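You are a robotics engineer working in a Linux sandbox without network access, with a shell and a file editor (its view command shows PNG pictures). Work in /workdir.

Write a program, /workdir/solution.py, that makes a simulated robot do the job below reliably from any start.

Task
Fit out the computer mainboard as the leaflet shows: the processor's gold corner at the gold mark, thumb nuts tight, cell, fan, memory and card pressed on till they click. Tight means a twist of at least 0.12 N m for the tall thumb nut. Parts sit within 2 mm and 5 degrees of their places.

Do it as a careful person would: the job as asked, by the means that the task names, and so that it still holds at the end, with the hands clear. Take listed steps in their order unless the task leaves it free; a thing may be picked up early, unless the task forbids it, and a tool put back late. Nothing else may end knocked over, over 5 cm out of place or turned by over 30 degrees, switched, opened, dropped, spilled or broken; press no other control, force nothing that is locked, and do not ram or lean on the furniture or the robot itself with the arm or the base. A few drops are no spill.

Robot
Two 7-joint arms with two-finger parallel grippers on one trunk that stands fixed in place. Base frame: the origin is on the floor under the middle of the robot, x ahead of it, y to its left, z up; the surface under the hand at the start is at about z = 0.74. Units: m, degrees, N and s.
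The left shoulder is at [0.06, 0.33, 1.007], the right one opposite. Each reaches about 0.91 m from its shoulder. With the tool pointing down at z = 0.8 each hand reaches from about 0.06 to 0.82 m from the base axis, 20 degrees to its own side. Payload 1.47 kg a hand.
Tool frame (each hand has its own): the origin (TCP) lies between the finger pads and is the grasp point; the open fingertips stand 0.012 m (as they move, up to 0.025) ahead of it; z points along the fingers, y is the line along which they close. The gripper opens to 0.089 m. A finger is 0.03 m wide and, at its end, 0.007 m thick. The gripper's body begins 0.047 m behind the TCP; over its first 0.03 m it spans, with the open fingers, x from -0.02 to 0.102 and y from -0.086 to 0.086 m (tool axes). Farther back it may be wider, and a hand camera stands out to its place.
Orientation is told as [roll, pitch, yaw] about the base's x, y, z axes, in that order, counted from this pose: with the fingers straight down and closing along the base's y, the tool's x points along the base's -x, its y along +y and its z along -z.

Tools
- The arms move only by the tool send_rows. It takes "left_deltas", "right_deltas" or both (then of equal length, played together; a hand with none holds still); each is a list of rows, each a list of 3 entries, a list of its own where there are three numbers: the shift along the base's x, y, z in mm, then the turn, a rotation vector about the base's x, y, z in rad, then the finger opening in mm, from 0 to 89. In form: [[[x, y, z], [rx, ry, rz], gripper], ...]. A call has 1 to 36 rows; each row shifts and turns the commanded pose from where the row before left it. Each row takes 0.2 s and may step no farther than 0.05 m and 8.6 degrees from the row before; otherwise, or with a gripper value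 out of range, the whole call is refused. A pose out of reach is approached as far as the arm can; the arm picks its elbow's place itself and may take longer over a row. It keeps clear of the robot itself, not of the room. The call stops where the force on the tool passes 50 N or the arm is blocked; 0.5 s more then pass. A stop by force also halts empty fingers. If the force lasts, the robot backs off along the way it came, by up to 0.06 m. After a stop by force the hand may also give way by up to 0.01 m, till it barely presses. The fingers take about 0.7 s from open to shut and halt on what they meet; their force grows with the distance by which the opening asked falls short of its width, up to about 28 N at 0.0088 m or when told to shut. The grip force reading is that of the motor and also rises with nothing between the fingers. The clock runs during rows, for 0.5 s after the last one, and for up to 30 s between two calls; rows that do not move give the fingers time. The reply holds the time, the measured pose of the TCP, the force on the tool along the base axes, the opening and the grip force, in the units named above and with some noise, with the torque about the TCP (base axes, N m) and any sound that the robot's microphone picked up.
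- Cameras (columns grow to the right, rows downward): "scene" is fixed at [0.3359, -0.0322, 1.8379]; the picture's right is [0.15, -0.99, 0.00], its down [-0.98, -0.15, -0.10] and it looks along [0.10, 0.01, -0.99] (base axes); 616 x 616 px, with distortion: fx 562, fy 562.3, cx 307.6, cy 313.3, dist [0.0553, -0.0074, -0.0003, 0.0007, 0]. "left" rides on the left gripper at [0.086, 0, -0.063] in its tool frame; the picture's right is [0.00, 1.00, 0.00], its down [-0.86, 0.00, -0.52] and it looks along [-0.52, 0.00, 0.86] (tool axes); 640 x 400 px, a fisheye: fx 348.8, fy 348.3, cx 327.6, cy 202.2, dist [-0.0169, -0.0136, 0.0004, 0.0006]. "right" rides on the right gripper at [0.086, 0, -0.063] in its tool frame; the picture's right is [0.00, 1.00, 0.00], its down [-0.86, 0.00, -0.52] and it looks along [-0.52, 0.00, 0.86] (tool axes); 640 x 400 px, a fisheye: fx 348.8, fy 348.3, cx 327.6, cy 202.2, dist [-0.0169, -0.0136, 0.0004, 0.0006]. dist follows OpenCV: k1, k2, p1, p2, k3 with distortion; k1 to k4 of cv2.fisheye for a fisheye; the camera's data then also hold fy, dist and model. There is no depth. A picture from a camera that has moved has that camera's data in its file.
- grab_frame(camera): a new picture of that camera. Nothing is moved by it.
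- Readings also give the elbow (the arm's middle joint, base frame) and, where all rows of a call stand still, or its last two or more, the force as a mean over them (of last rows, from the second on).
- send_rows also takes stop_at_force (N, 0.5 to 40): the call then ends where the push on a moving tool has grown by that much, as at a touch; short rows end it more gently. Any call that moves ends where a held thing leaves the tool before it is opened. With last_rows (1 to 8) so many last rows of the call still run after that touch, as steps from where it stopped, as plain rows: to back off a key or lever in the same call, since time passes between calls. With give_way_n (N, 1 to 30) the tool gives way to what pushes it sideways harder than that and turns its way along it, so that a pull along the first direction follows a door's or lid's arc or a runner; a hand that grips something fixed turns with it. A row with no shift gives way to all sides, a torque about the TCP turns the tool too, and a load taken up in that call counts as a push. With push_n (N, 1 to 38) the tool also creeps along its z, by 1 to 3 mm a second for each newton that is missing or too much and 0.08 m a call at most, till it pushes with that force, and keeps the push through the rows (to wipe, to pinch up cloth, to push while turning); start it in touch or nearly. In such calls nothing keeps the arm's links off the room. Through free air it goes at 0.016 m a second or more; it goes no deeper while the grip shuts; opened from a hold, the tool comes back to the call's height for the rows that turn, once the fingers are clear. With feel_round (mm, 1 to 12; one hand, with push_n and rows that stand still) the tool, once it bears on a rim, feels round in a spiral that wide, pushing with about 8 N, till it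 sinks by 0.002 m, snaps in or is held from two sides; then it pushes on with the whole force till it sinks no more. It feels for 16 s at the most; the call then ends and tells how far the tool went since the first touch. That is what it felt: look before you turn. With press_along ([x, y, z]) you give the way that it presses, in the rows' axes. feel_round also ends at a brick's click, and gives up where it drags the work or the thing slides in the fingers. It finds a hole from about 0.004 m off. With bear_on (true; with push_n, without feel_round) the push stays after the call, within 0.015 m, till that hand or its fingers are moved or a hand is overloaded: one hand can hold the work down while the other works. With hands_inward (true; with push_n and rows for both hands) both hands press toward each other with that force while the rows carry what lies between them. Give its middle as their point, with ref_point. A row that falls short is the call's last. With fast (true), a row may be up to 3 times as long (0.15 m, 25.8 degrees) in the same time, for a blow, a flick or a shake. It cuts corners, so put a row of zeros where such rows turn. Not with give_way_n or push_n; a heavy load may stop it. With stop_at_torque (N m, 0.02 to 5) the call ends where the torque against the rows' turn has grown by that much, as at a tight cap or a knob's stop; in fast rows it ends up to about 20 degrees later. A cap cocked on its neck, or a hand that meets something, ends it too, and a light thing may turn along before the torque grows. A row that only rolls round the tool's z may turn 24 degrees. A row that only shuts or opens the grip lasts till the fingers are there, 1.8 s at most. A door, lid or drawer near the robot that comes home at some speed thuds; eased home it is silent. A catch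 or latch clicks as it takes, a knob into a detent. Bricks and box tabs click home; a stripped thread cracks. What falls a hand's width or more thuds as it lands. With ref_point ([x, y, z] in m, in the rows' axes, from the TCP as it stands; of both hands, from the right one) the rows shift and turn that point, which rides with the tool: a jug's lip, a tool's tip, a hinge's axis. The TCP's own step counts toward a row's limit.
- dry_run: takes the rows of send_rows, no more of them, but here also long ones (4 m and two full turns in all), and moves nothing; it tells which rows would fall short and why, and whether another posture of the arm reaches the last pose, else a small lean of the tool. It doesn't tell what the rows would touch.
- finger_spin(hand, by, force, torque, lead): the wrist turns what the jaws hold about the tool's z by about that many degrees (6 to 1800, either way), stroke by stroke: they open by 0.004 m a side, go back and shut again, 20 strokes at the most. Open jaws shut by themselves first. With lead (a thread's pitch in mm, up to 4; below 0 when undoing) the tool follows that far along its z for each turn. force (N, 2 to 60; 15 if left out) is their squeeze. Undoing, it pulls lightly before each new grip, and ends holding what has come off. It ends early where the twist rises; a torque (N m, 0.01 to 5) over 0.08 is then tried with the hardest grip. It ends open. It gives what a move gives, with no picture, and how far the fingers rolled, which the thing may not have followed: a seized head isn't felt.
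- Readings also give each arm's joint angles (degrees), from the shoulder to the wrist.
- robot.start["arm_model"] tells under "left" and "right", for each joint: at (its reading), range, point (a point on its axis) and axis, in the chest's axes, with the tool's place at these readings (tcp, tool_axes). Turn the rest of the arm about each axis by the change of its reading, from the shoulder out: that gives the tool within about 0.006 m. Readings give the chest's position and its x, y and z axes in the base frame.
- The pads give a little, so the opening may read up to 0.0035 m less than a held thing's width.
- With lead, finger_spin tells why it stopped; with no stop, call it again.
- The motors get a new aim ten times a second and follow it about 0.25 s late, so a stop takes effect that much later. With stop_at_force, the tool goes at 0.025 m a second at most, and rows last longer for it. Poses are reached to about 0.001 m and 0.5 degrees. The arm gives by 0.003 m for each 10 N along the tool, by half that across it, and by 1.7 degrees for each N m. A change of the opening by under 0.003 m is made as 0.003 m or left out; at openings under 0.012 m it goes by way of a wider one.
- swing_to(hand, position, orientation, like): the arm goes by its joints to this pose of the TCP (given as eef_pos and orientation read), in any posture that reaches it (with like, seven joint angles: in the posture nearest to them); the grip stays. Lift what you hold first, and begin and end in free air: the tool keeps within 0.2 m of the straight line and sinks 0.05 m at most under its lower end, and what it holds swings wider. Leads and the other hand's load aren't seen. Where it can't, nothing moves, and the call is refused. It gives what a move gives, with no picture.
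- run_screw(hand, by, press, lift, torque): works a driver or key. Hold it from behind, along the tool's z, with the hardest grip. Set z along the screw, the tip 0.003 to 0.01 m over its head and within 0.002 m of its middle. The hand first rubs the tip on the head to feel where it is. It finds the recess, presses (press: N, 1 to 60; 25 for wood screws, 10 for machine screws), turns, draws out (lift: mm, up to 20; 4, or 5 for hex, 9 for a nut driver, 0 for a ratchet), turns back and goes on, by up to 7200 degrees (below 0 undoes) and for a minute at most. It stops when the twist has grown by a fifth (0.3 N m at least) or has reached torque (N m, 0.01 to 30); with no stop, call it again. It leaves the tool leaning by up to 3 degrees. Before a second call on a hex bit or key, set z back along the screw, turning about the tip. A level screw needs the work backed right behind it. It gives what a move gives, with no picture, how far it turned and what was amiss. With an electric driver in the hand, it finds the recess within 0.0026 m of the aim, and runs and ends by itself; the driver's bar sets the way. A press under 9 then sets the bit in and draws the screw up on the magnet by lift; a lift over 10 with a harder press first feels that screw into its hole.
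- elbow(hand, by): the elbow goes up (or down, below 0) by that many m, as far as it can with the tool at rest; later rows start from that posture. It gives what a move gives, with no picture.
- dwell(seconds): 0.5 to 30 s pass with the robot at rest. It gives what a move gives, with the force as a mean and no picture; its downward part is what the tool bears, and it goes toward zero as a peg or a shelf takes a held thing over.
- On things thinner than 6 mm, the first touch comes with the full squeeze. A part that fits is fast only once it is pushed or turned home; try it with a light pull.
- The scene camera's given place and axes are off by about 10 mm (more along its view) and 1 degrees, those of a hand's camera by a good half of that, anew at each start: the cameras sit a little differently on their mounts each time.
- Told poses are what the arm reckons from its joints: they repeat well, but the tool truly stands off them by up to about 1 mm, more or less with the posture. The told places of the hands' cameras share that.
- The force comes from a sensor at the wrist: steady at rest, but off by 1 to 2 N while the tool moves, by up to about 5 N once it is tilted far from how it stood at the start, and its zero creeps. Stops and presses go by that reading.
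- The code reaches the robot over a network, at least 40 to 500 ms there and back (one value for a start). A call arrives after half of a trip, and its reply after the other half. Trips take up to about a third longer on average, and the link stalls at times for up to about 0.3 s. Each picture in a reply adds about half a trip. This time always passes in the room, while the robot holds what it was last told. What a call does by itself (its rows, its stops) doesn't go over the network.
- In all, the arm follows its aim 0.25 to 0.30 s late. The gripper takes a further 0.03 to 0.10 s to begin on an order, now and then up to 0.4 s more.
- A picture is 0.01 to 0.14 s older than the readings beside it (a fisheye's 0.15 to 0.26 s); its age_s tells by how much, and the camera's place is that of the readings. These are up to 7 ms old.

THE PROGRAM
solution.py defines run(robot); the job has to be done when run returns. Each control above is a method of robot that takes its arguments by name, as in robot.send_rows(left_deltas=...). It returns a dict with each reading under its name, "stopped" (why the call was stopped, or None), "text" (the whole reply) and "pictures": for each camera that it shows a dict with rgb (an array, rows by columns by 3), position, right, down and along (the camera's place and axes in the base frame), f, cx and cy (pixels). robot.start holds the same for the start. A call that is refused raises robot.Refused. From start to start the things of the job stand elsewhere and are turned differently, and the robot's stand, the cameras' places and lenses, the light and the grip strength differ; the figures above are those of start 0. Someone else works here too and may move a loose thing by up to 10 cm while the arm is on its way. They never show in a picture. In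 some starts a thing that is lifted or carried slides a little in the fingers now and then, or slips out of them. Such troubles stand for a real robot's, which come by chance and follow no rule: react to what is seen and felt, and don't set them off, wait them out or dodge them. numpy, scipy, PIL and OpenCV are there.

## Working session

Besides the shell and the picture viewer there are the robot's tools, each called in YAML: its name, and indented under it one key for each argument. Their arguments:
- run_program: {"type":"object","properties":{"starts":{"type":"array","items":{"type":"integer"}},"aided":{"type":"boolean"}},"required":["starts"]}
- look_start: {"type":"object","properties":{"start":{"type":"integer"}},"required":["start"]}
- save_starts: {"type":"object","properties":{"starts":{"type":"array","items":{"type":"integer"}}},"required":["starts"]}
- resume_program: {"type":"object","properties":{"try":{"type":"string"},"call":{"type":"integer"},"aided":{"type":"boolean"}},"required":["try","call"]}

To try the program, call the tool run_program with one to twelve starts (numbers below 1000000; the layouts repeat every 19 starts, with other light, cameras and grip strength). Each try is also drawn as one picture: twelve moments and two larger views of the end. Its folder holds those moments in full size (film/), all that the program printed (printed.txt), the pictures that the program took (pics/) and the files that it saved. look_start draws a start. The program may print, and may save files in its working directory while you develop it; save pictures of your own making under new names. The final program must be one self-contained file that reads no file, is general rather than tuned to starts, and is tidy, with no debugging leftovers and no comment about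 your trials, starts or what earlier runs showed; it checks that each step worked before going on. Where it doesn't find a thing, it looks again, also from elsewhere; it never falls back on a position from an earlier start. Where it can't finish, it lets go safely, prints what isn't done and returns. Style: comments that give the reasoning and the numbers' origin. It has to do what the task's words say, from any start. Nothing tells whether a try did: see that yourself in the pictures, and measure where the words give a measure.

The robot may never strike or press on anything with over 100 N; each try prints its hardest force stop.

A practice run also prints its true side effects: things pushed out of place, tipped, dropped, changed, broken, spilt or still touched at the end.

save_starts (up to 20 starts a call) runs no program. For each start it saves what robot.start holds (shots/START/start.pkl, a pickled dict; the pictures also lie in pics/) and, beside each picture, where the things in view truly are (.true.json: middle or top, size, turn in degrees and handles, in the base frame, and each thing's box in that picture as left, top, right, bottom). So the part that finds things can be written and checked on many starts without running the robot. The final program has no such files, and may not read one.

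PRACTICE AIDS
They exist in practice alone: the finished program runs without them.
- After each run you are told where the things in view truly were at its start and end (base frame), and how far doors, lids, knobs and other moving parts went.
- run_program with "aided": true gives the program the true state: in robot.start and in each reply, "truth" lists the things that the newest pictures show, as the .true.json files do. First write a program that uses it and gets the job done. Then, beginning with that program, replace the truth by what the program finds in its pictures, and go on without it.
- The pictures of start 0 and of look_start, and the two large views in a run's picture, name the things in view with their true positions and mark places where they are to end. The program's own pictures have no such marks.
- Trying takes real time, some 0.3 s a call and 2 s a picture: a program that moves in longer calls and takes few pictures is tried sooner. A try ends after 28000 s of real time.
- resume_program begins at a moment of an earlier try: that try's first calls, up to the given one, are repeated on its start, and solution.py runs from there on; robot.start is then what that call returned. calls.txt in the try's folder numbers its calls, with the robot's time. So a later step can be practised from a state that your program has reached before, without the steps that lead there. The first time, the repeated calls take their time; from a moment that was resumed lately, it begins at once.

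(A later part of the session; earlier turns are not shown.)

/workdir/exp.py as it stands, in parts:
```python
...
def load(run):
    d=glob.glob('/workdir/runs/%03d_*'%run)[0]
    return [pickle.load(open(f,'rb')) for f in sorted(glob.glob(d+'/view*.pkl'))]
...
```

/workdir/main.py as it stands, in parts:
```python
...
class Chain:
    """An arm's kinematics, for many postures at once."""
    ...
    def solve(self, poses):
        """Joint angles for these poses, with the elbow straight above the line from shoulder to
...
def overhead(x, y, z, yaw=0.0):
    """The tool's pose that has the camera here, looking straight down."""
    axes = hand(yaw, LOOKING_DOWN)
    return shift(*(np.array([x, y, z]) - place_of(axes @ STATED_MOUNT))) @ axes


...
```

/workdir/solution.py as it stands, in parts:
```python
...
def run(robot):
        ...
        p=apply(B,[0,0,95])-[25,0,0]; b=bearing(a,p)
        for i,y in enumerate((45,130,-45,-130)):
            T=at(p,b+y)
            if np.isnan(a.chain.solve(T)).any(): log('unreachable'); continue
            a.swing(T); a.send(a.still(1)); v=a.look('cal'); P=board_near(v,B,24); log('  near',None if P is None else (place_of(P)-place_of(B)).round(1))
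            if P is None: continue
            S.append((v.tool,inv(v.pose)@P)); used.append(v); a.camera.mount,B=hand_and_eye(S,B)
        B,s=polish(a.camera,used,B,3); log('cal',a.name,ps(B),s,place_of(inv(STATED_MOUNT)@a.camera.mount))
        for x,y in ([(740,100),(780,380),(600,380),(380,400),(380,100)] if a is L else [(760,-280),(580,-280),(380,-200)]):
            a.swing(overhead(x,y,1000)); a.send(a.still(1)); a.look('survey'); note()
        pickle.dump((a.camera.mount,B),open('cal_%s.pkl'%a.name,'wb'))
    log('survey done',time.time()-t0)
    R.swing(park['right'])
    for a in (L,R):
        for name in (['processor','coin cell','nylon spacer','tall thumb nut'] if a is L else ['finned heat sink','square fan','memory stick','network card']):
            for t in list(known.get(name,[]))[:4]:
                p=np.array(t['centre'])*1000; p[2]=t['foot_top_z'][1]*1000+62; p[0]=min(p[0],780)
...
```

```bash
cd /workdir; cat src/30_models.py src/40_arm.py src/45_calibrate.py
```

```text
# ---------------------------------------------------------------------------
# The things, as measured in calibrated close-ups
# ---------------------------------------------------------------------------

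TABLE_Z = 740.0
TRAY = 16.4  # from the table to the board's green top, whose middle is the board's origin
SOCKET = np.array([-18.0, 32.0])
STUDS = [SOCKET + (x, y) for y in (37.5, -37.5) for x in (37.5, -37.5)]
STUD_TOP = 26.0
HOLDER = np.array([-58.0, -42.0])
MEMORY_SLOTS = (54.0, 73.0)
CARD_SLOT = -78.0


def board_shape():
    shape = Shape(box(-106, 106, -106, 106, -TRAY, 0), box(-95, -78, -12, 85, 0, 27), box(83, 94, -31, 23, 0, 12),
                  box(-20, 14, -52, -28, 0, 8), box(-72, -64, 6, 59, 0, 7), box(-47, 9, 79, 87, 0, 5),
                  box(-71, 25, -82, -74, 0, 7), *(box(x - 3.6, x + 3.6, -50, 95, 0, 6.2) for x in MEMORY_SLOTS),
                  *(box(x - 2.5, x + 2.5, y - 2.5, y + 2.5, 0, STUD_TOP) for x, y in STUDS))
    shape.prism(square(0, 0, 94.8), -1.6, 0, GREEN, 6)
    shape.patch([(-49.2, 0.8), (-37.5, 0.8), (-49.2, 12.5)], 0, GOLD, 1.5)
    shape.patch(square(*SOCKET, 17.7), 3.1, GOLD, 2.5).patch(square(*SOCKET, 5.5), 3.1, -GOLD)
    shape.prism(circle(*HOLDER, 12.1), 0, 2.9, -GREEN).patch(rect(-63.2, -52.8, -44.2, -39.8), 1, LIGHT, 1.5)
    for x, y in [(-68, 10 + 9 * k) for k in range(6)] + [(36, -60), (44, -68), (36, -76)]:
        shape.patch(circle(x, y, 3.15, 12), 6.5, LIGHT)
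    for chip in square(62, -77, 7), rect(74, 81, -80, -72), rect(22, 32, -44, -36), square(-79.5, -55.5, 4.5):
        shape.prism(chip, 0, 0.8, -GREEN)
    shape.patch(rect(83.3, 93.6, -30.5, 22.5), 11.8, LIGHT, 3)
    for x in MEMORY_SLOTS:
        shape.patch(rect(x - 3.75, x + 3.75, 90.7, 95.1), 9.6, LIGHT, 1.5)
    shape.patch(rect(-70.7, -66.4, -81.8, -74.2), 9.6, LIGHT, 1.5)
    shape.prism(rect(-66.4, 24.9, -81.7, -74.3), 0, 6.7, BLUE, 4).prism(rect(-20.2, 14.1, -51.7, -28.3), 0, 8, BLUE, 3)
    return shape


BOARD = board_shape()


# Each part has its origin in the middle of its foot, and the board's axes when it is fitted.


def processor_shape():
    shape = Shape(box(-18.75, 18.75, -18.75, 18.75, 0, 1.3), box(-15, 15, -15, 15, 0, 4.4))
    shape.prism(square(0, 0, 18.75), 0, 1.3, GREEN).patch(square(0, 0, 15.1), 4.4, LIGHT)
    shape.patch([(-14, -14), (-6, -14), (-14, -6)], 4.4, GOLD, 1)
    return shape.patch([(-18.8, -18.8), (-9, -18.8), (-18.8, -9)], 1.3, GOLD, 1.5)


def cell_shape():
    shape = Shape(box(-10, 10, -7, 7, 0, 3.2), box(-7, 7, -10, 10, 0, 3.2)).patch(circle(0, 0, 10.1), 3.2, ANY)
    return shape


def spacer_shape():
    shape = Shape(box(-6, 6, -4, 4, 0, 12), box(-4, 4, -6, 6, 0, 12))
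    return shape.patch(circle(0, 0, 6.05, 16), 12, ANY).patch(circle(0, 0, 2.7, 16), 12, DARK).prism(circle(0, 0, 6, 16), 0, 12, ANY, 3)


def sink_shape():
    shape = Shape(box(-27, 27, -28, 28, 0, 33.6)).prism(rect(-27, 27, -28, 28), 6.3, 33.6, ANY, 4)
    corner = Shape(box(31, 44, 31, 44, 4.6, 6.3), box(26, 35, 26, 35, 4.6, 6.3), box(20.3, 23.7, 20.3, 23.7, 33, 39))
    corner.patch(circle(37.5, 37.5, 2.95, 12), 6.3, ANY).patch(circle(37.5, 37.5, 7, 16), 6.3, ANY)
    corner.prism(circle(22, 22, 1.7, 8), 33.6, 37.5, RED, 1.2)
    for quarter in range(4):
        shape.add(corner, turn(z=90 * quarter))
    return shape


def fan_shape():
    outline = [p[:2] for k in range(4) for p in apply(turn(z=90 * k), [(27.9, 24, 0), (26.7, 26.7, 0), (24, 27.9, 0)])]
    shape = Shape(box(-28, 28, -28, 28, 0, 15)).prism(outline, 0, 15, DARK, 3).patch(circle(0, 0, 8.1), 14.1, BLUE)
    for x, y in square(0, 0, 22):
        shape.patch(circle(x, y, 2.3, 8), 15, DARK)
    return shape


def nut_shape():
    shape = Shape(box(-5, 5, -3.5, 3.5, 0, 33), box(-3.5, 3.5, -5, 5, 0, 33), box(-9, 9, -6, 6, 33, 45), box(-6, 6, -9, 9, 33, 45))
    return shape.prism(circle(0, 0, 4.9, 16), 0, 33, ANY).prism(circle(0, 0, 8.85), 33, 45, ANY)


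def stick_shape():
    shape = Shape(box(-3.4, 3.4, -63.5, 63.5, 7.7, 33.5), box(-0.7, 0.7, -66.5, 66.5, 0, 12))
    shape.prism(rect(-3.4, 3.4, -63.5, 51.6), 7.7, 33.3, RED, 4).prism(rect(-3.5, 3.5, 51.6, 63.6), 7.7, 33.5, LIGHT)
    label = Shape().patch(rect(-30.7, 30.7, 13.4, 28.1), 3.4, -RED, 3)
    return shape.add(label, turn(z=90) @ turn(x=90)).add(label, turn(z=-90) @ turn(x=90))


def card_shape():
    """Drawn as it lies on its back, with the gold edge on y = 0, and then stood up."""
    bodies = box(-9.6, 26.2, -48.2, -20.3, 0, 8.5), box(-55.7, -37.9, -39.2, -22.1, 0, 13.1), box(-57.3, -55.8, -62, -10, -1.3, 15.4)
    flat = Shape(box(-56, 42.1, -52.4, -10, -0.8, 0.8), box(-42.1, 42.1, -10, 0, -0.8, 0.8), *bodies)
    flat.prism([(-56, -52.4), (42.1, -52.4), (42.1, 0), (-42.1, 0), (-42.1, -10), (-56, -10)], -0.8, 0.8, BLUE, 3)
    flat.prism(rect(-9.6, 26.2, -48.2, -20.3), 0.8, 8.5, -BLUE, 3).prism(rect(-29.7, -18.1, -26, -16.4), 0.8, 2.4, -BLUE)
    flat.patch(rect(-55.7, -37.9, -39.2, -22.1), 13.1, LIGHT).patch(rect(-57.3, -55.8, -62, -10), 15.4, LIGHT, 3)
    flat.patch(rect(-27.4, 40.8, -4, -1.1), 0.8, GOLD, 3)
    return Shape().add(flat, turn(x=-90))


# ---------------------------------------------------------------------------
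# The arms
# ---------------------------------------------------------------------------

FINGERS_DOWN = np.diag([-1.0, 1.0, -1.0, 1.0])
# The stated place of a hand camera; its axes are the picture's right, down and along.
STATED_MOUNT = shift(86.3, 0, -63) @ turn(y=-31.15) @ turn(z=90)
WIDE_OPEN = 88.0


def hand(yaw, lean=0.0):
    """Tool axes with the fingers down and the camera towards this bearing. A lean turns the
    tool about the line along which it closes, and raises the camera's side."""
    return turn(z=yaw + 180) @ FINGERS_DOWN @ turn(y=lean)


class Chain:
    """An arm's kinematics, for many postures at once."""

    def __init__(self, start, name):
        model = start['arm_model'][name]
        chest = shift(*np.multiply(start['chest position'], 1000))
        chest[:3, :3] = np.transpose(start['chest axes'])
        self.zero, self.range = np.array(model['at']), np.array(model['range'])
        self.points = apply(chest, np.multiply(model['point'], 1000))
        self.axes = unit(model['axis'] @ chest[:3, :3].T)
        tool = shift(*np.multiply(model['tcp'], 1000))
        tool[:3, :3] = Rotation.from_matrix(np.transpose(model['tool_axes'])).as_matrix()
        self.tool = chest @ tool
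        self.shoulder = self.points[1]

    def forward(self, joints):
        """The tool's poses, and the joints' points and axes."""
        turns = np.radians(joints - self.zero)[..., None] * self.axes
        turns = Rotation.from_rotvec(turns.reshape(-1, 3)).as_matrix().reshape(-1, 7, 3, 3)
        links = np.tile(np.eye(4), (len(joints), 7, 1, 1))
        links[..., :3, :3] = turns
        links[..., :3, 3] = self.points - np.einsum('njab,jb->nja', turns, self.points)
        for j in range(1, 7):
            links[:, j] = links[:, j - 1] @ links[:, j]
        points = np.einsum('njab,jb->nja', links[..., :3, :3], self.points) + links[..., :3, 3]
        return links[:, 6] @ self.tool, points, np.einsum('njab,jb->nja', links[..., :3, :3], self.axes)

    def solve(self, poses):
        """Joint angles for these poses, with the elbow straight above the line from shoulder to
        wrist, where it is clear of the room. NaN where a pose is out of reach."""
        poses = np.asarray(poses).reshape(-1, 4, 4)
        out = poses[:, :3, 3] - 250 * poses[:, :3, 2] - self.shoulder
        joints = np.tile([0.0, 20, 0, 90, 0, 70, 0], (len(poses), 1))
        joints[:, 0] = np.degrees(np.arctan2(out[:, 1], out[:, 0])) * self.axes[0, 2]
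        moving = [0, 1, 3, 4, 5]
        for _ in range(25):
            # The last joint only rolls the tool, so first the TCP and the tool's z are met.
            tools, points, axes = self.forward(joints)
            miss = np.c_[poses[:, :3, 3] - tools[:, :3, 3], 300 * (poses[:, :3, 2] - tools[:, :3, 2])]
            if np.abs(miss).max() < 0.05:
                break
            slopes = np.concatenate([np.cross(axes, tools[:, None, :3, 3] - points),
                                     300 * np.cross(axes, tools[:, None, :3, 2])], -1)[:, moving]
            change = np.linalg.solve(slopes @ slopes.transpose(0, 2, 1) + 100 * np.eye(5), slopes @ miss[..., None])[..., 0]
            joints[:, moving] += np.degrees(change / np.maximum(1, np.abs(change).max(1, keepdims=True) / 0.4))
        x, wanted = tools[:, :3, 0], poses[:, :3, 0]
        joints[:, 6] = np.degrees(np.arctan2(np.sum(np.cross(x, wanted) * axes[:, 6], 1), np.sum(x * wanted, 1)))
        inside = ((joints > self.range[:, 0] + 4) & (joints < self.range[:, 1] - 4)).all(1)
        joints[~inside | (norm(miss, axis=1) > 0.5)] = np.nan
        return joints


class Camera:
    def __init__(self):
        self.mount = STATED_MOUNT
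        self.balance = np.ones(3, np.float32)


class Arm:
    """One arm with its hand camera and its latest readings."""

    def __init__(self, robot, name):
        self.robot, self.name = robot, name
        self.chain, self.camera = Chain(robot.start, name), Camera()
        self.read(robot.start)
        self.jaws = min(self.opening, WIDE_OPEN)  # the opening that was last asked for

    def read(self, reply):
        def reading(key):
            return np.array(reply[f'{self.name}_{key}'], float)

        self.pose = shift(*1000 * reading('eef_pos'))
        self.pose[:3, :3] = Rotation.from_euler('xyz', reading('orientation'), degrees=True).as_matrix()
        self.pose = self.pose @ FINGERS_DOWN
        self.opening, self.joints = 1000 * reading('opening'), reading('joint angles')
        self.force, self.torque = reading('ft_force'), reading('wrist_torque')
        return reply

    def view(self, picture):
        # The camera's axes are told to more digits than the tool's angles.
        axes = np.transpose([picture[key] for key in ('right', 'down', 'along')])
        tool = self.pose.copy()
        tool[:3, :3] = Rotation.from_matrix(axes).as_matrix() @ STATED_MOUNT[:3, :3].T
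        return View(picture, tool, self.opening, self.camera)

    def look(self):
        return self.view(self.robot.grab_frame(camera=self.name)['pictures'][self.name])

    def rows(self, start, end, pace=40.0):
        """The rows of a straight move, with this many mm in each."""
        travel, rotation = place_of(end) - place_of(start), turn_between(start, end)
        count = int(np.ceil(max(norm(travel) / pace, np.degrees(norm(rotation)) / 8, 1e-3)))
        return [[(travel / count).tolist(), (rotation / count).tolist(), self.jaws]] * count

    def still(self, count=1):
        return [[[0, 0, 0], [0, 0, 0], self.jaws]] * count

    def send(self, rows, **options):
        for first in range(0, len(rows), 36):
            reply = self.read(self.robot.send_rows(**{f'{self.name}_deltas': rows[first:first + 36]}, **options))
            if reply['stopped']:
                break
        return reply

    def move(self, *way, pace=40.0, **options):
        """Goes through these poses. Counting from the measured pose takes out the arm's sag."""
        rows = [row for a, b in zip((self.pose, *way), way) for row in self.rows(a, b, pace)]
        return self.send(rows + self.still(2), **options)

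    def settle(self, pose, within=0.25):
        for _ in range(3):
            distance, angle = apart(self.pose, pose)
            if distance < within and angle < within:
                break
            self.move(pose)

    def set_jaws(self, opening):
        self.jaws = float(np.clip(opening, 0, WIDE_OPEN))
        return self.send(self.still(3))

    def swing(self, pose):
        joints = self.chain.solve(pose)[0]
        angles = Rotation.from_matrix((pose @ FINGERS_DOWN)[:3, :3]).as_euler('xyz', degrees=True)
        return self.read(self.robot.swing_to(hand=self.name, position=(place_of(pose) / 1000).tolist(),
                                             orientation=angles.tolist(), like=joints.tolist()))


# ---------------------------------------------------------------------------
# Finding the board, and calibrating the hand cameras on it
# ---------------------------------------------------------------------------

LOOKING_DOWN = 31.0  # the lean at which a hand camera looks straight down


def overhead(x, y, z, yaw=0.0):
    """The tool's pose that has the camera here, looking straight down."""
    axes = hand(yaw, LOOKING_DOWN)
    return shift(*(np.array([x, y, z]) - place_of(axes @ STATED_MOUNT))) @ axes


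def board_in(view):
    """The board's pose as this picture alone tells it, or None. It is the largest green thing."""
    grid = lattice(250, 950, -450, 550, 3)
    colours, shown = view.plan(at_height(grid, TABLE_Z + TRAY))
    green = shown & (colours @ GREEN > 0.06 * (colours.mean(-1) + 20))
    green = cv2.morphologyEx(green.astype(np.uint8), cv2.MORPH_CLOSE, np.ones((7, 7), np.uint8))
    count, labels, sizes, _ = cv2.connectedComponentsWithStats(green)
    if count < 2:
        return None
    middle, _, angle = cv2.minAreaRect(grid[labels == 1 + sizes[1:, 4].argmax()].astype(np.float32))
    fits = [refine(BOARD, [view], shift(*middle, TABLE_Z + TRAY) @ turn(z=angle + 90 * quarter), [8, 8, 15, 1, 1, 4],
                   (12, 8, 5, 3, 2)) for quarter in range(4)]
    pose, agreement = max(fits, key=lambda fit: fit[1])
    return pose if agreement > 0.45 else None


def board_near(view, pose, radius):
    """The board's pose in a picture whose camera may be off by this radius, or None."""
    offsets = lattice(-radius, radius, -radius, radius, 2).reshape(-1, 2)
    best = offsets[np.argsort(-sweep(BOARD, view, pose, offsets, 2.5))[[0, 4, 12]]]
    fits = [refine(BOARD, [view], shift(*offset) @ pose, [4, 4, 8, 1, 1, 2], (10, 6, 4, 3, 2)) for offset in best]
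    pose, agreement = max(fits, key=lambda fit: fit[1])
    return pose if agreement > 0.45 else None


def hand_and_eye(sightings, board):
    """The mount and the board's level pose that explain these pairs of a tool pose and the
    board's pose in the camera's frame."""
    corners = at_height(np.array(square(0, 0, 80), float), 0.0)

    def misses(x):
        mount, pose = STATED_MOUNT @ step(x[:6]), board @ step([*x[6:9], 0, 0, x[9]])
        return np.concatenate([(apply(tool @ mount @ seen, corners) - apply(pose, corners)).ravel()
                               for tool, seen in sightings] + [x[:3] / 8, x[3:6] / 0.8])

    x = least_squares(misses, np.zeros(10), loss='soft_l1').x
    return STATED_MOUNT @ step(x[:6]), board @ step([*x[6:9], 0, 0, x[9]])


def polish(camera, views, board, z_spread):
    """Fits the camera's mount and the board's pose to the edges in all these pictures."""
    mount = camera.mount

    def level(x):
        return board @ step([*x[6:9], 0, 0, x[9]])

    sightings = [(view, BOARD, lambda x, tool=view.tool: inv(tool @ mount @ step(x[:6])) @ level(x)) for view in views]
    x, counts = adjust(sightings, [3, 3, 3, 0.5, 0.5, 0.5, 3, 3, z_spread, 1], (4, 3, 2))
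    camera.mount = mount @ step(x[:6])
    return level(x), share(counts)


def levelled(pose):
    return shift(*place_of(pose)) @ turn(z=yaw_of(pose))
```

View /workdir/start0/pics/000_scene.png

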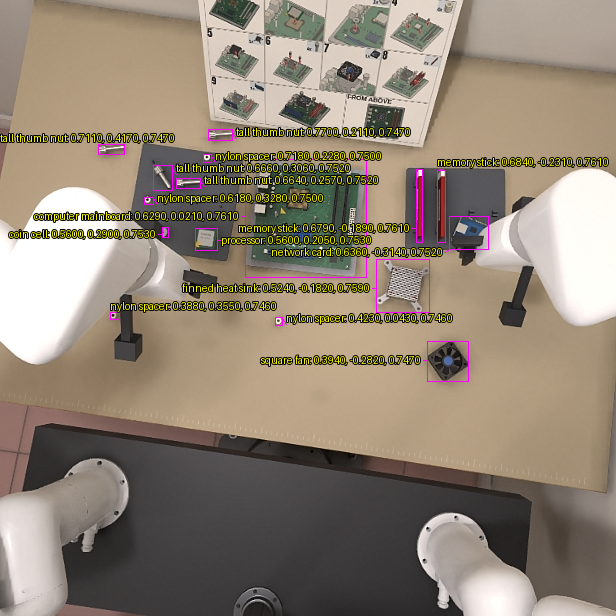

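```bash
cd /workdir; cat > k1.py <<'E'
from exp import *
st=pickle.load(open('shots/0/start.pkl','rb'))
for n in('left','right'):
    c=Chain(st,n); print(n,c.range.T, c.shoulder, c.points)
c=Chain(st,'left')
for z in (1000,1050):
  for y in (480,400,300,200,100,0,-100):
    print(z,y,[ 'ok' if not np.isnan(c.solve(overhead(x,y,z))).any() else '--' for x in (340,380,420,460,500,600,700,760,800,840)])
print(overhead(380,400,1000))
E
python k1.py; cat lg; cat t9.py; cat shots/1/pics/000_scene.true.json | head -c 3000; ls shots/1 shots/1/pics
```

```text
left [[-175. -116. -175.   -3. -175.  -95. -175.]
 [ 175.  118.  175.  181.  175.  178.  175.]] [  60.07  330.12 1007.1 ] [[  60.07  330.12 1007.1 ]
 [  60.07  330.12 1007.1 ]
 [  20.93  428.91 1280.2 ]
 [  65.14  404.83 1295.2 ]
 [ 363.91  222.55 1323.6 ]
 [ 363.91  222.55 1323.6 ]
 [ 426.73  179.77 1226.6 ]]
right [[-175. -116. -175.   -3. -175.  -95. -175.]
 [ 175.  118.  175.  181.  175.  178.  175.]] [  60.33 -329.88 1007.1 ] [[  60.33 -329.88 1007.1 ]
 [  60.33 -329.88 1007.1 ]
 [ 102.89 -475.86 1257.6 ]
 [ 152.38 -458.54 1259.2 ]
 [ 475.33 -322.81 1234.4 ]
 [ 475.33 -322.81 1234.4 ]
 [ 541.41 -285.18 1137.4 ]]
1000 480 ['--', 'ok', 'ok', 'ok', 'ok', 'ok', 'ok', 'ok', 'ok', 'ok']
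1000 400 ['--', '--', 'ok', 'ok', 'ok', 'ok', 'ok', 'ok', 'ok', 'ok']
1000 300 ['--', '--', '--', 'ok', 'ok', 'ok', 'ok', 'ok', 'ok', 'ok']
1000 200 ['--', 'ok', 'ok', 'ok', 'ok', 'ok', 'ok', 'ok', 'ok', 'ok']
1000 100 ['ok', 'ok', 'ok', 'ok', 'ok', 'ok', 'ok', 'ok', 'ok', 'ok']
1000 0 ['ok', 'ok', 'ok', 'ok', 'ok', 'ok', 'ok', 'ok', 'ok', 'ok']
1000 -100 ['ok', 'ok', 'ok', 'ok', 'ok', 'ok', 'ok', 'ok', '--', '--']
1050 480 ['ok', 'ok', 'ok', 'ok', 'ok', 'ok', 'ok', 'ok', 'ok', 'ok']
1050 400 ['--', 'ok', 'ok', 'ok', 'ok', 'ok', 'ok', 'ok', 'ok', 'ok']
1050 300 ['--', '--', 'ok', 'ok', 'ok', 'ok', 'ok', 'ok', 'ok', 'ok']
1050 200 ['ok', 'ok', 'ok', 'ok', 'ok', 'ok', 'ok', 'ok', 'ok', 'ok']
1050 100 ['ok', 'ok', 'ok', 'ok', 'ok', 'ok', 'ok', 'ok', 'ok', 'ok']
1050 0 ['ok', 'ok', 'ok', 'ok', 'ok', 'ok', 'ok', 'ok', 'ok', 'ok']
1050 -100 ['ok', 'ok', 'ok', 'ok', 'ok', 'ok', 'ok', 'ok', '--', '--']
[[  0.86  -0.     0.52 338.47]
 [ -0.    -1.    -0.   400.  ]
 [  0.52   0.    -0.86 901.55]
 [  0.     0.     0.     1.  ]]
#!/bin/bash
# lg run [from] [to]
f=$(ls -d /workdir/runs/$(printf %03d $1)_*)/log.txt
grep -v '^#[0-9]* pic' $f | sed -e 's/send_ //; s/ rows / /; s/, /,/g; s/([0-9.]*s)$//; s/ t=[0-9]*//; s/stop_at_force/F/; s/ 0deg//' | sed -e "${NOQ:-s/ q \[[^]]*\]//}" | cut -c1-${W:-260} | sed -n "${2:-1},${3:-\$}p"
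from exp import *
import sys
V=load(int(sys.argv[1])); print([v.tag for v in V]); a=int(sys.argv[2]) if len(sys.argv)>2 else 0;  b=int(sys.argv[3]) if len(sys.argv)>3 else 999
save('v/a.png',tile([cv2.resize(v.raw,None,fx=.8,fy=.8) for v in V[a:b]],3))
{"time_s": 0.0, "things": [{"name": "computer mainboard", "centre": [0.618, -0.035, 0.761], "size": [0.212, 0.212, 0.043], "yaw": -90.0, "tilt": 0, "foot_top_z": [0.74, 0.783], "box": [175, 229, 330, 369]}, {"name": "processor", "centre": [0.56, 0.155, 0.753], "size": [0.037, 0.037, 0.004], "yaw": -90.0, "tilt": 0, "foot_top_z": [0.751, 0.755], "box": [212, 383, 242, 412]}, {"name": "finned heat sink", "centre": [0.431, -0.222, 0.759], "size": [0.089, 0.089, 0.039], "yaw": 128.0, "tilt": 0, "foot_top_z": [0.74, 0.779], "box": [363, 236, 418, 284]}, {"name": "nylon spacer", "centre": [0.453, 0.045, 0.746], "size": [0.012, 0.012, 0.012], "yaw": -147.0, "tilt": 0, "foot_top_z": [0.74, 0.752], "box": [309, 369, 316, 377]}, {"name": "nylon spacer", "centre": [0.478, 0.338, 0.746], "size": [0.012, 0.012, 0.012], "yaw": -2.0, "tilt": 0, "foot_top_z": [0.74, 0.752], "box": [207, 515, 215, 524]}, {"name": "nylon spacer", "centre": [0.773, 0.194, 0.746], "size": [0.012, 0.012, 0.012], "yaw": -116.0, "tilt": 0, "foot_top_z": [0.74, 0.752], "box": [108, 357, 116, 365]}, {"name": "nylon spacer", "centre": [0.468, 0.218, 0.746], "size": [0.012, 0.012, 0.012], "yaw": -69.0, "tilt": 0, "foot_top_z": [0.74, 0.752], "box": [251, 452, 259, 461]}, {"name": "coin cell", "centre": [0.56, 0.24, 0.753], "size": [0.02, 0.02, 0.003], "yaw": -90.0, "tilt": 0, "foot_top_z": [0.751, 0.754], "box": [194, 435, 207, 447]}, {"name": "tall thumb nut", "centre": [0.67, 0.281, 0.752], "size": [0.018, 0.018, 0.045], "yaw": 67.0, "tilt": 83, "foot_top_z": [0.74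, 0.763], "box": [118, 418, 146, 442]}, {"name": "tall thumb nut", "centre": [0.706, 0.185, 0.752], "size": [0.018, 0.018, 0.045], "yaw": -69.0, "tilt": 83, "foot_top_z": [0.74, 0.763], "box": [137, 361, 152, 387]}, {"name": "tall thumb nut", "centre": [0.739, 0.154, 0.75], "size": [0.018, 0.018, 0.045], "yaw": 8.0, "tilt": 76, "foot_top_z": [0.736, 0.764], "box": [129, 344, 155, 358]}, {"name": "tall thumb nut", "centre": [0.755, 0.077, 0.748], "size": [0.018, 0.018, 0.045], "yaw": -136.0, "tilt": 83, "foot_top_z": [0.736, 0.759], "box": [143, 307, 170, 319]}, {"name": "square fan", "centre": [0.499, -0.342, 0.747], "size": [0.056, 0.056, 0.015], "yaw": -21.0, "tilt": 0, "foot_top_z": [0.74, 0.755], "box": [366, 178, 405, 215]}, {"name": "memory stick", "centre": [0.69, -0.194, 0.761], "size": [0.007, 0.133, 0.034], "yaw": -89.0, "tilt": 3, "foot_top_z": [0.744, 0.778], "box": [232, 190, 294, 229]}, {"name": "memory stick", "centre": [0.69, -0.236, 0.761], "size": [0.007, 0.133, 0.034], "yaw": -89.0, "tilt": 3, "foot_top_z": [0.744, 0.778], "box": [243, 175, 304, 213]}, {"name": "network card", "centre": [0.645, -0.441, 0.748], "size": [0.099, 0.017, 0.062], "yaw": 170.0, "tilt": 90, "foot_top_z": [0.739, 0.757], "box": [314, 110, 350, 148]}]}shots/1:
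pics
start.pkl

shots/1/pics:
000_left.json
000_left.png
000_left.true.json
000_right.json
000_right.png
000_right.true.json
000_scene.json
000_scene.png
000_scene.true.json
```

```bash
cd /workdir; sed -i 's/(380,400),(380,100)/(430,400),(400,100)/; s/(380,-200)\]/(410,-200)]/' solution.py; cat > k1.py <<'E'
from exp import *
st=pickle.load(open('shots/0/start.pkl','rb'))
for s in range(19):
  st=pickle.load(open('shots/%d/start.pkl'%s,'rb'))
  c=Chain(st,'left');d=Chain(st,'right')
  print(s,c.shoulder,d.shoulder,[ 'ok' if not np.isnan(c.solve(overhead(x,y,1000))).any() else '--' for x,y in [(740,100),(780,380),(600,380),(430,400),(400,100)]],[ 'ok' if not np.isnan(d.solve(overhead(x,y,1000))).any() else '--' for x,y in [(760,-280),(580,-280),(410,-200)]])
E
python k1.py; df -h /workdir | tail -1; du -sh runs
```

```text
0 [  60.07  330.12 1007.1 ] [  60.33 -329.88 1007.1 ] ['ok', 'ok', 'ok', 'ok', 'ok'] ['ok', 'ok', 'ok']
1 [  60.07  330.22 1007.  ] [  60.33 -329.78 1007.  ] ['ok', 'ok', 'ok', 'ok', 'ok'] ['ok', 'ok', 'ok']
2 [  59.87  330.02 1007.  ] [  60.13 -329.98 1007.  ] ['ok', 'ok', 'ok', 'ok', 'ok'] ['ok', 'ok', 'ok']
3 [  59.97  329.92 1007.  ] [  60.23 -330.08 1007.  ] ['ok', 'ok', 'ok', 'ok', 'ok'] ['ok', 'ok', 'ok']
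4 [  60.07  330.12 1007.1 ] [  60.33 -329.88 1007.1 ] ['ok', 'ok', 'ok', 'ok', 'ok'] ['ok', 'ok', 'ok']
5 [  59.77  330.02 1007.  ] [  60.03 -329.98 1007.  ] ['ok', 'ok', 'ok', 'ok', 'ok'] ['ok', 'ok', 'ok']
6 [  59.97  330.02 1007.  ] [  60.23 -329.98 1007.  ] ['ok', 'ok', 'ok', 'ok', 'ok'] ['ok', 'ok', 'ok']
7 [  59.87  330.12 1007.  ] [  60.13 -329.88 1007.  ] ['ok', 'ok', 'ok', 'ok', 'ok'] ['ok', 'ok', 'ok']
8 [  60.   330.1 1007.2] [  60.  -329.9 1007.2] ['ok', 'ok', 'ok', 'ok', 'ok'] ['ok', 'ok', 'ok']
9 [  60.   329.9 1006.9] [  60.  -330.1 1006.9] ['ok', 'ok', 'ok', 'ok', 'ok'] ['ok', 'ok', 'ok']
10 [  59.97  330.02 1007.1 ] [  60.23 -329.98 1007.1 ] ['ok', 'ok', 'ok', 'ok', 'ok'] ['ok', 'ok', 'ok']
11 [  59.87  330.12 1006.9 ] [  60.13 -329.88 1006.9 ] ['ok', 'ok', 'ok', 'ok', 'ok'] ['ok', 'ok', 'ok']
12 [  59.97  330.02 1007.1 ] [  60.23 -329.98 1007.1 ] ['ok', 'ok', 'ok', 'ok', 'ok'] ['ok', 'ok', 'ok']
13 [  59.87  330.12 1007.1 ] [  60.13 -329.88 1007.1 ] ['ok', 'ok', 'ok', 'ok', 'ok'] ['ok', 'ok', 'ok']
14 [  60.   330.1 1007.1] [  60.  -329.9 1007.1] ['ok', 'ok', 'ok', 'ok', 'ok'] ['ok', 'ok', 'ok']
15 [  59.77  329.92 1007.  ] [  60.03 -330.08 1007.  ] ['ok', 'ok', 'ok', 'ok', 'ok'] ['ok', 'ok', 'ok']
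16 [  59.87  329.92 1007.1 ] [  60.13 -330.08 1007.1 ] ['ok', 'ok', 'ok', 'ok', 'ok'] ['ok', 'ok', 'ok']
17 [  60.07  329.82 1007.  ] [  60.33 -330.18 1007.  ] ['ok', 'ok', 'ok', 'ok', 'ok'] ['ok', 'ok', 'ok']
18 [  60.   330.  1007.2] [  60.  -330.  1007.2] ['ok', 'ok', 'ok', 'ok', 'ok'] ['ok', 'ok', 'ok']
/dev/vda        252G  1.9G   80G   3% /
348M	runs
```

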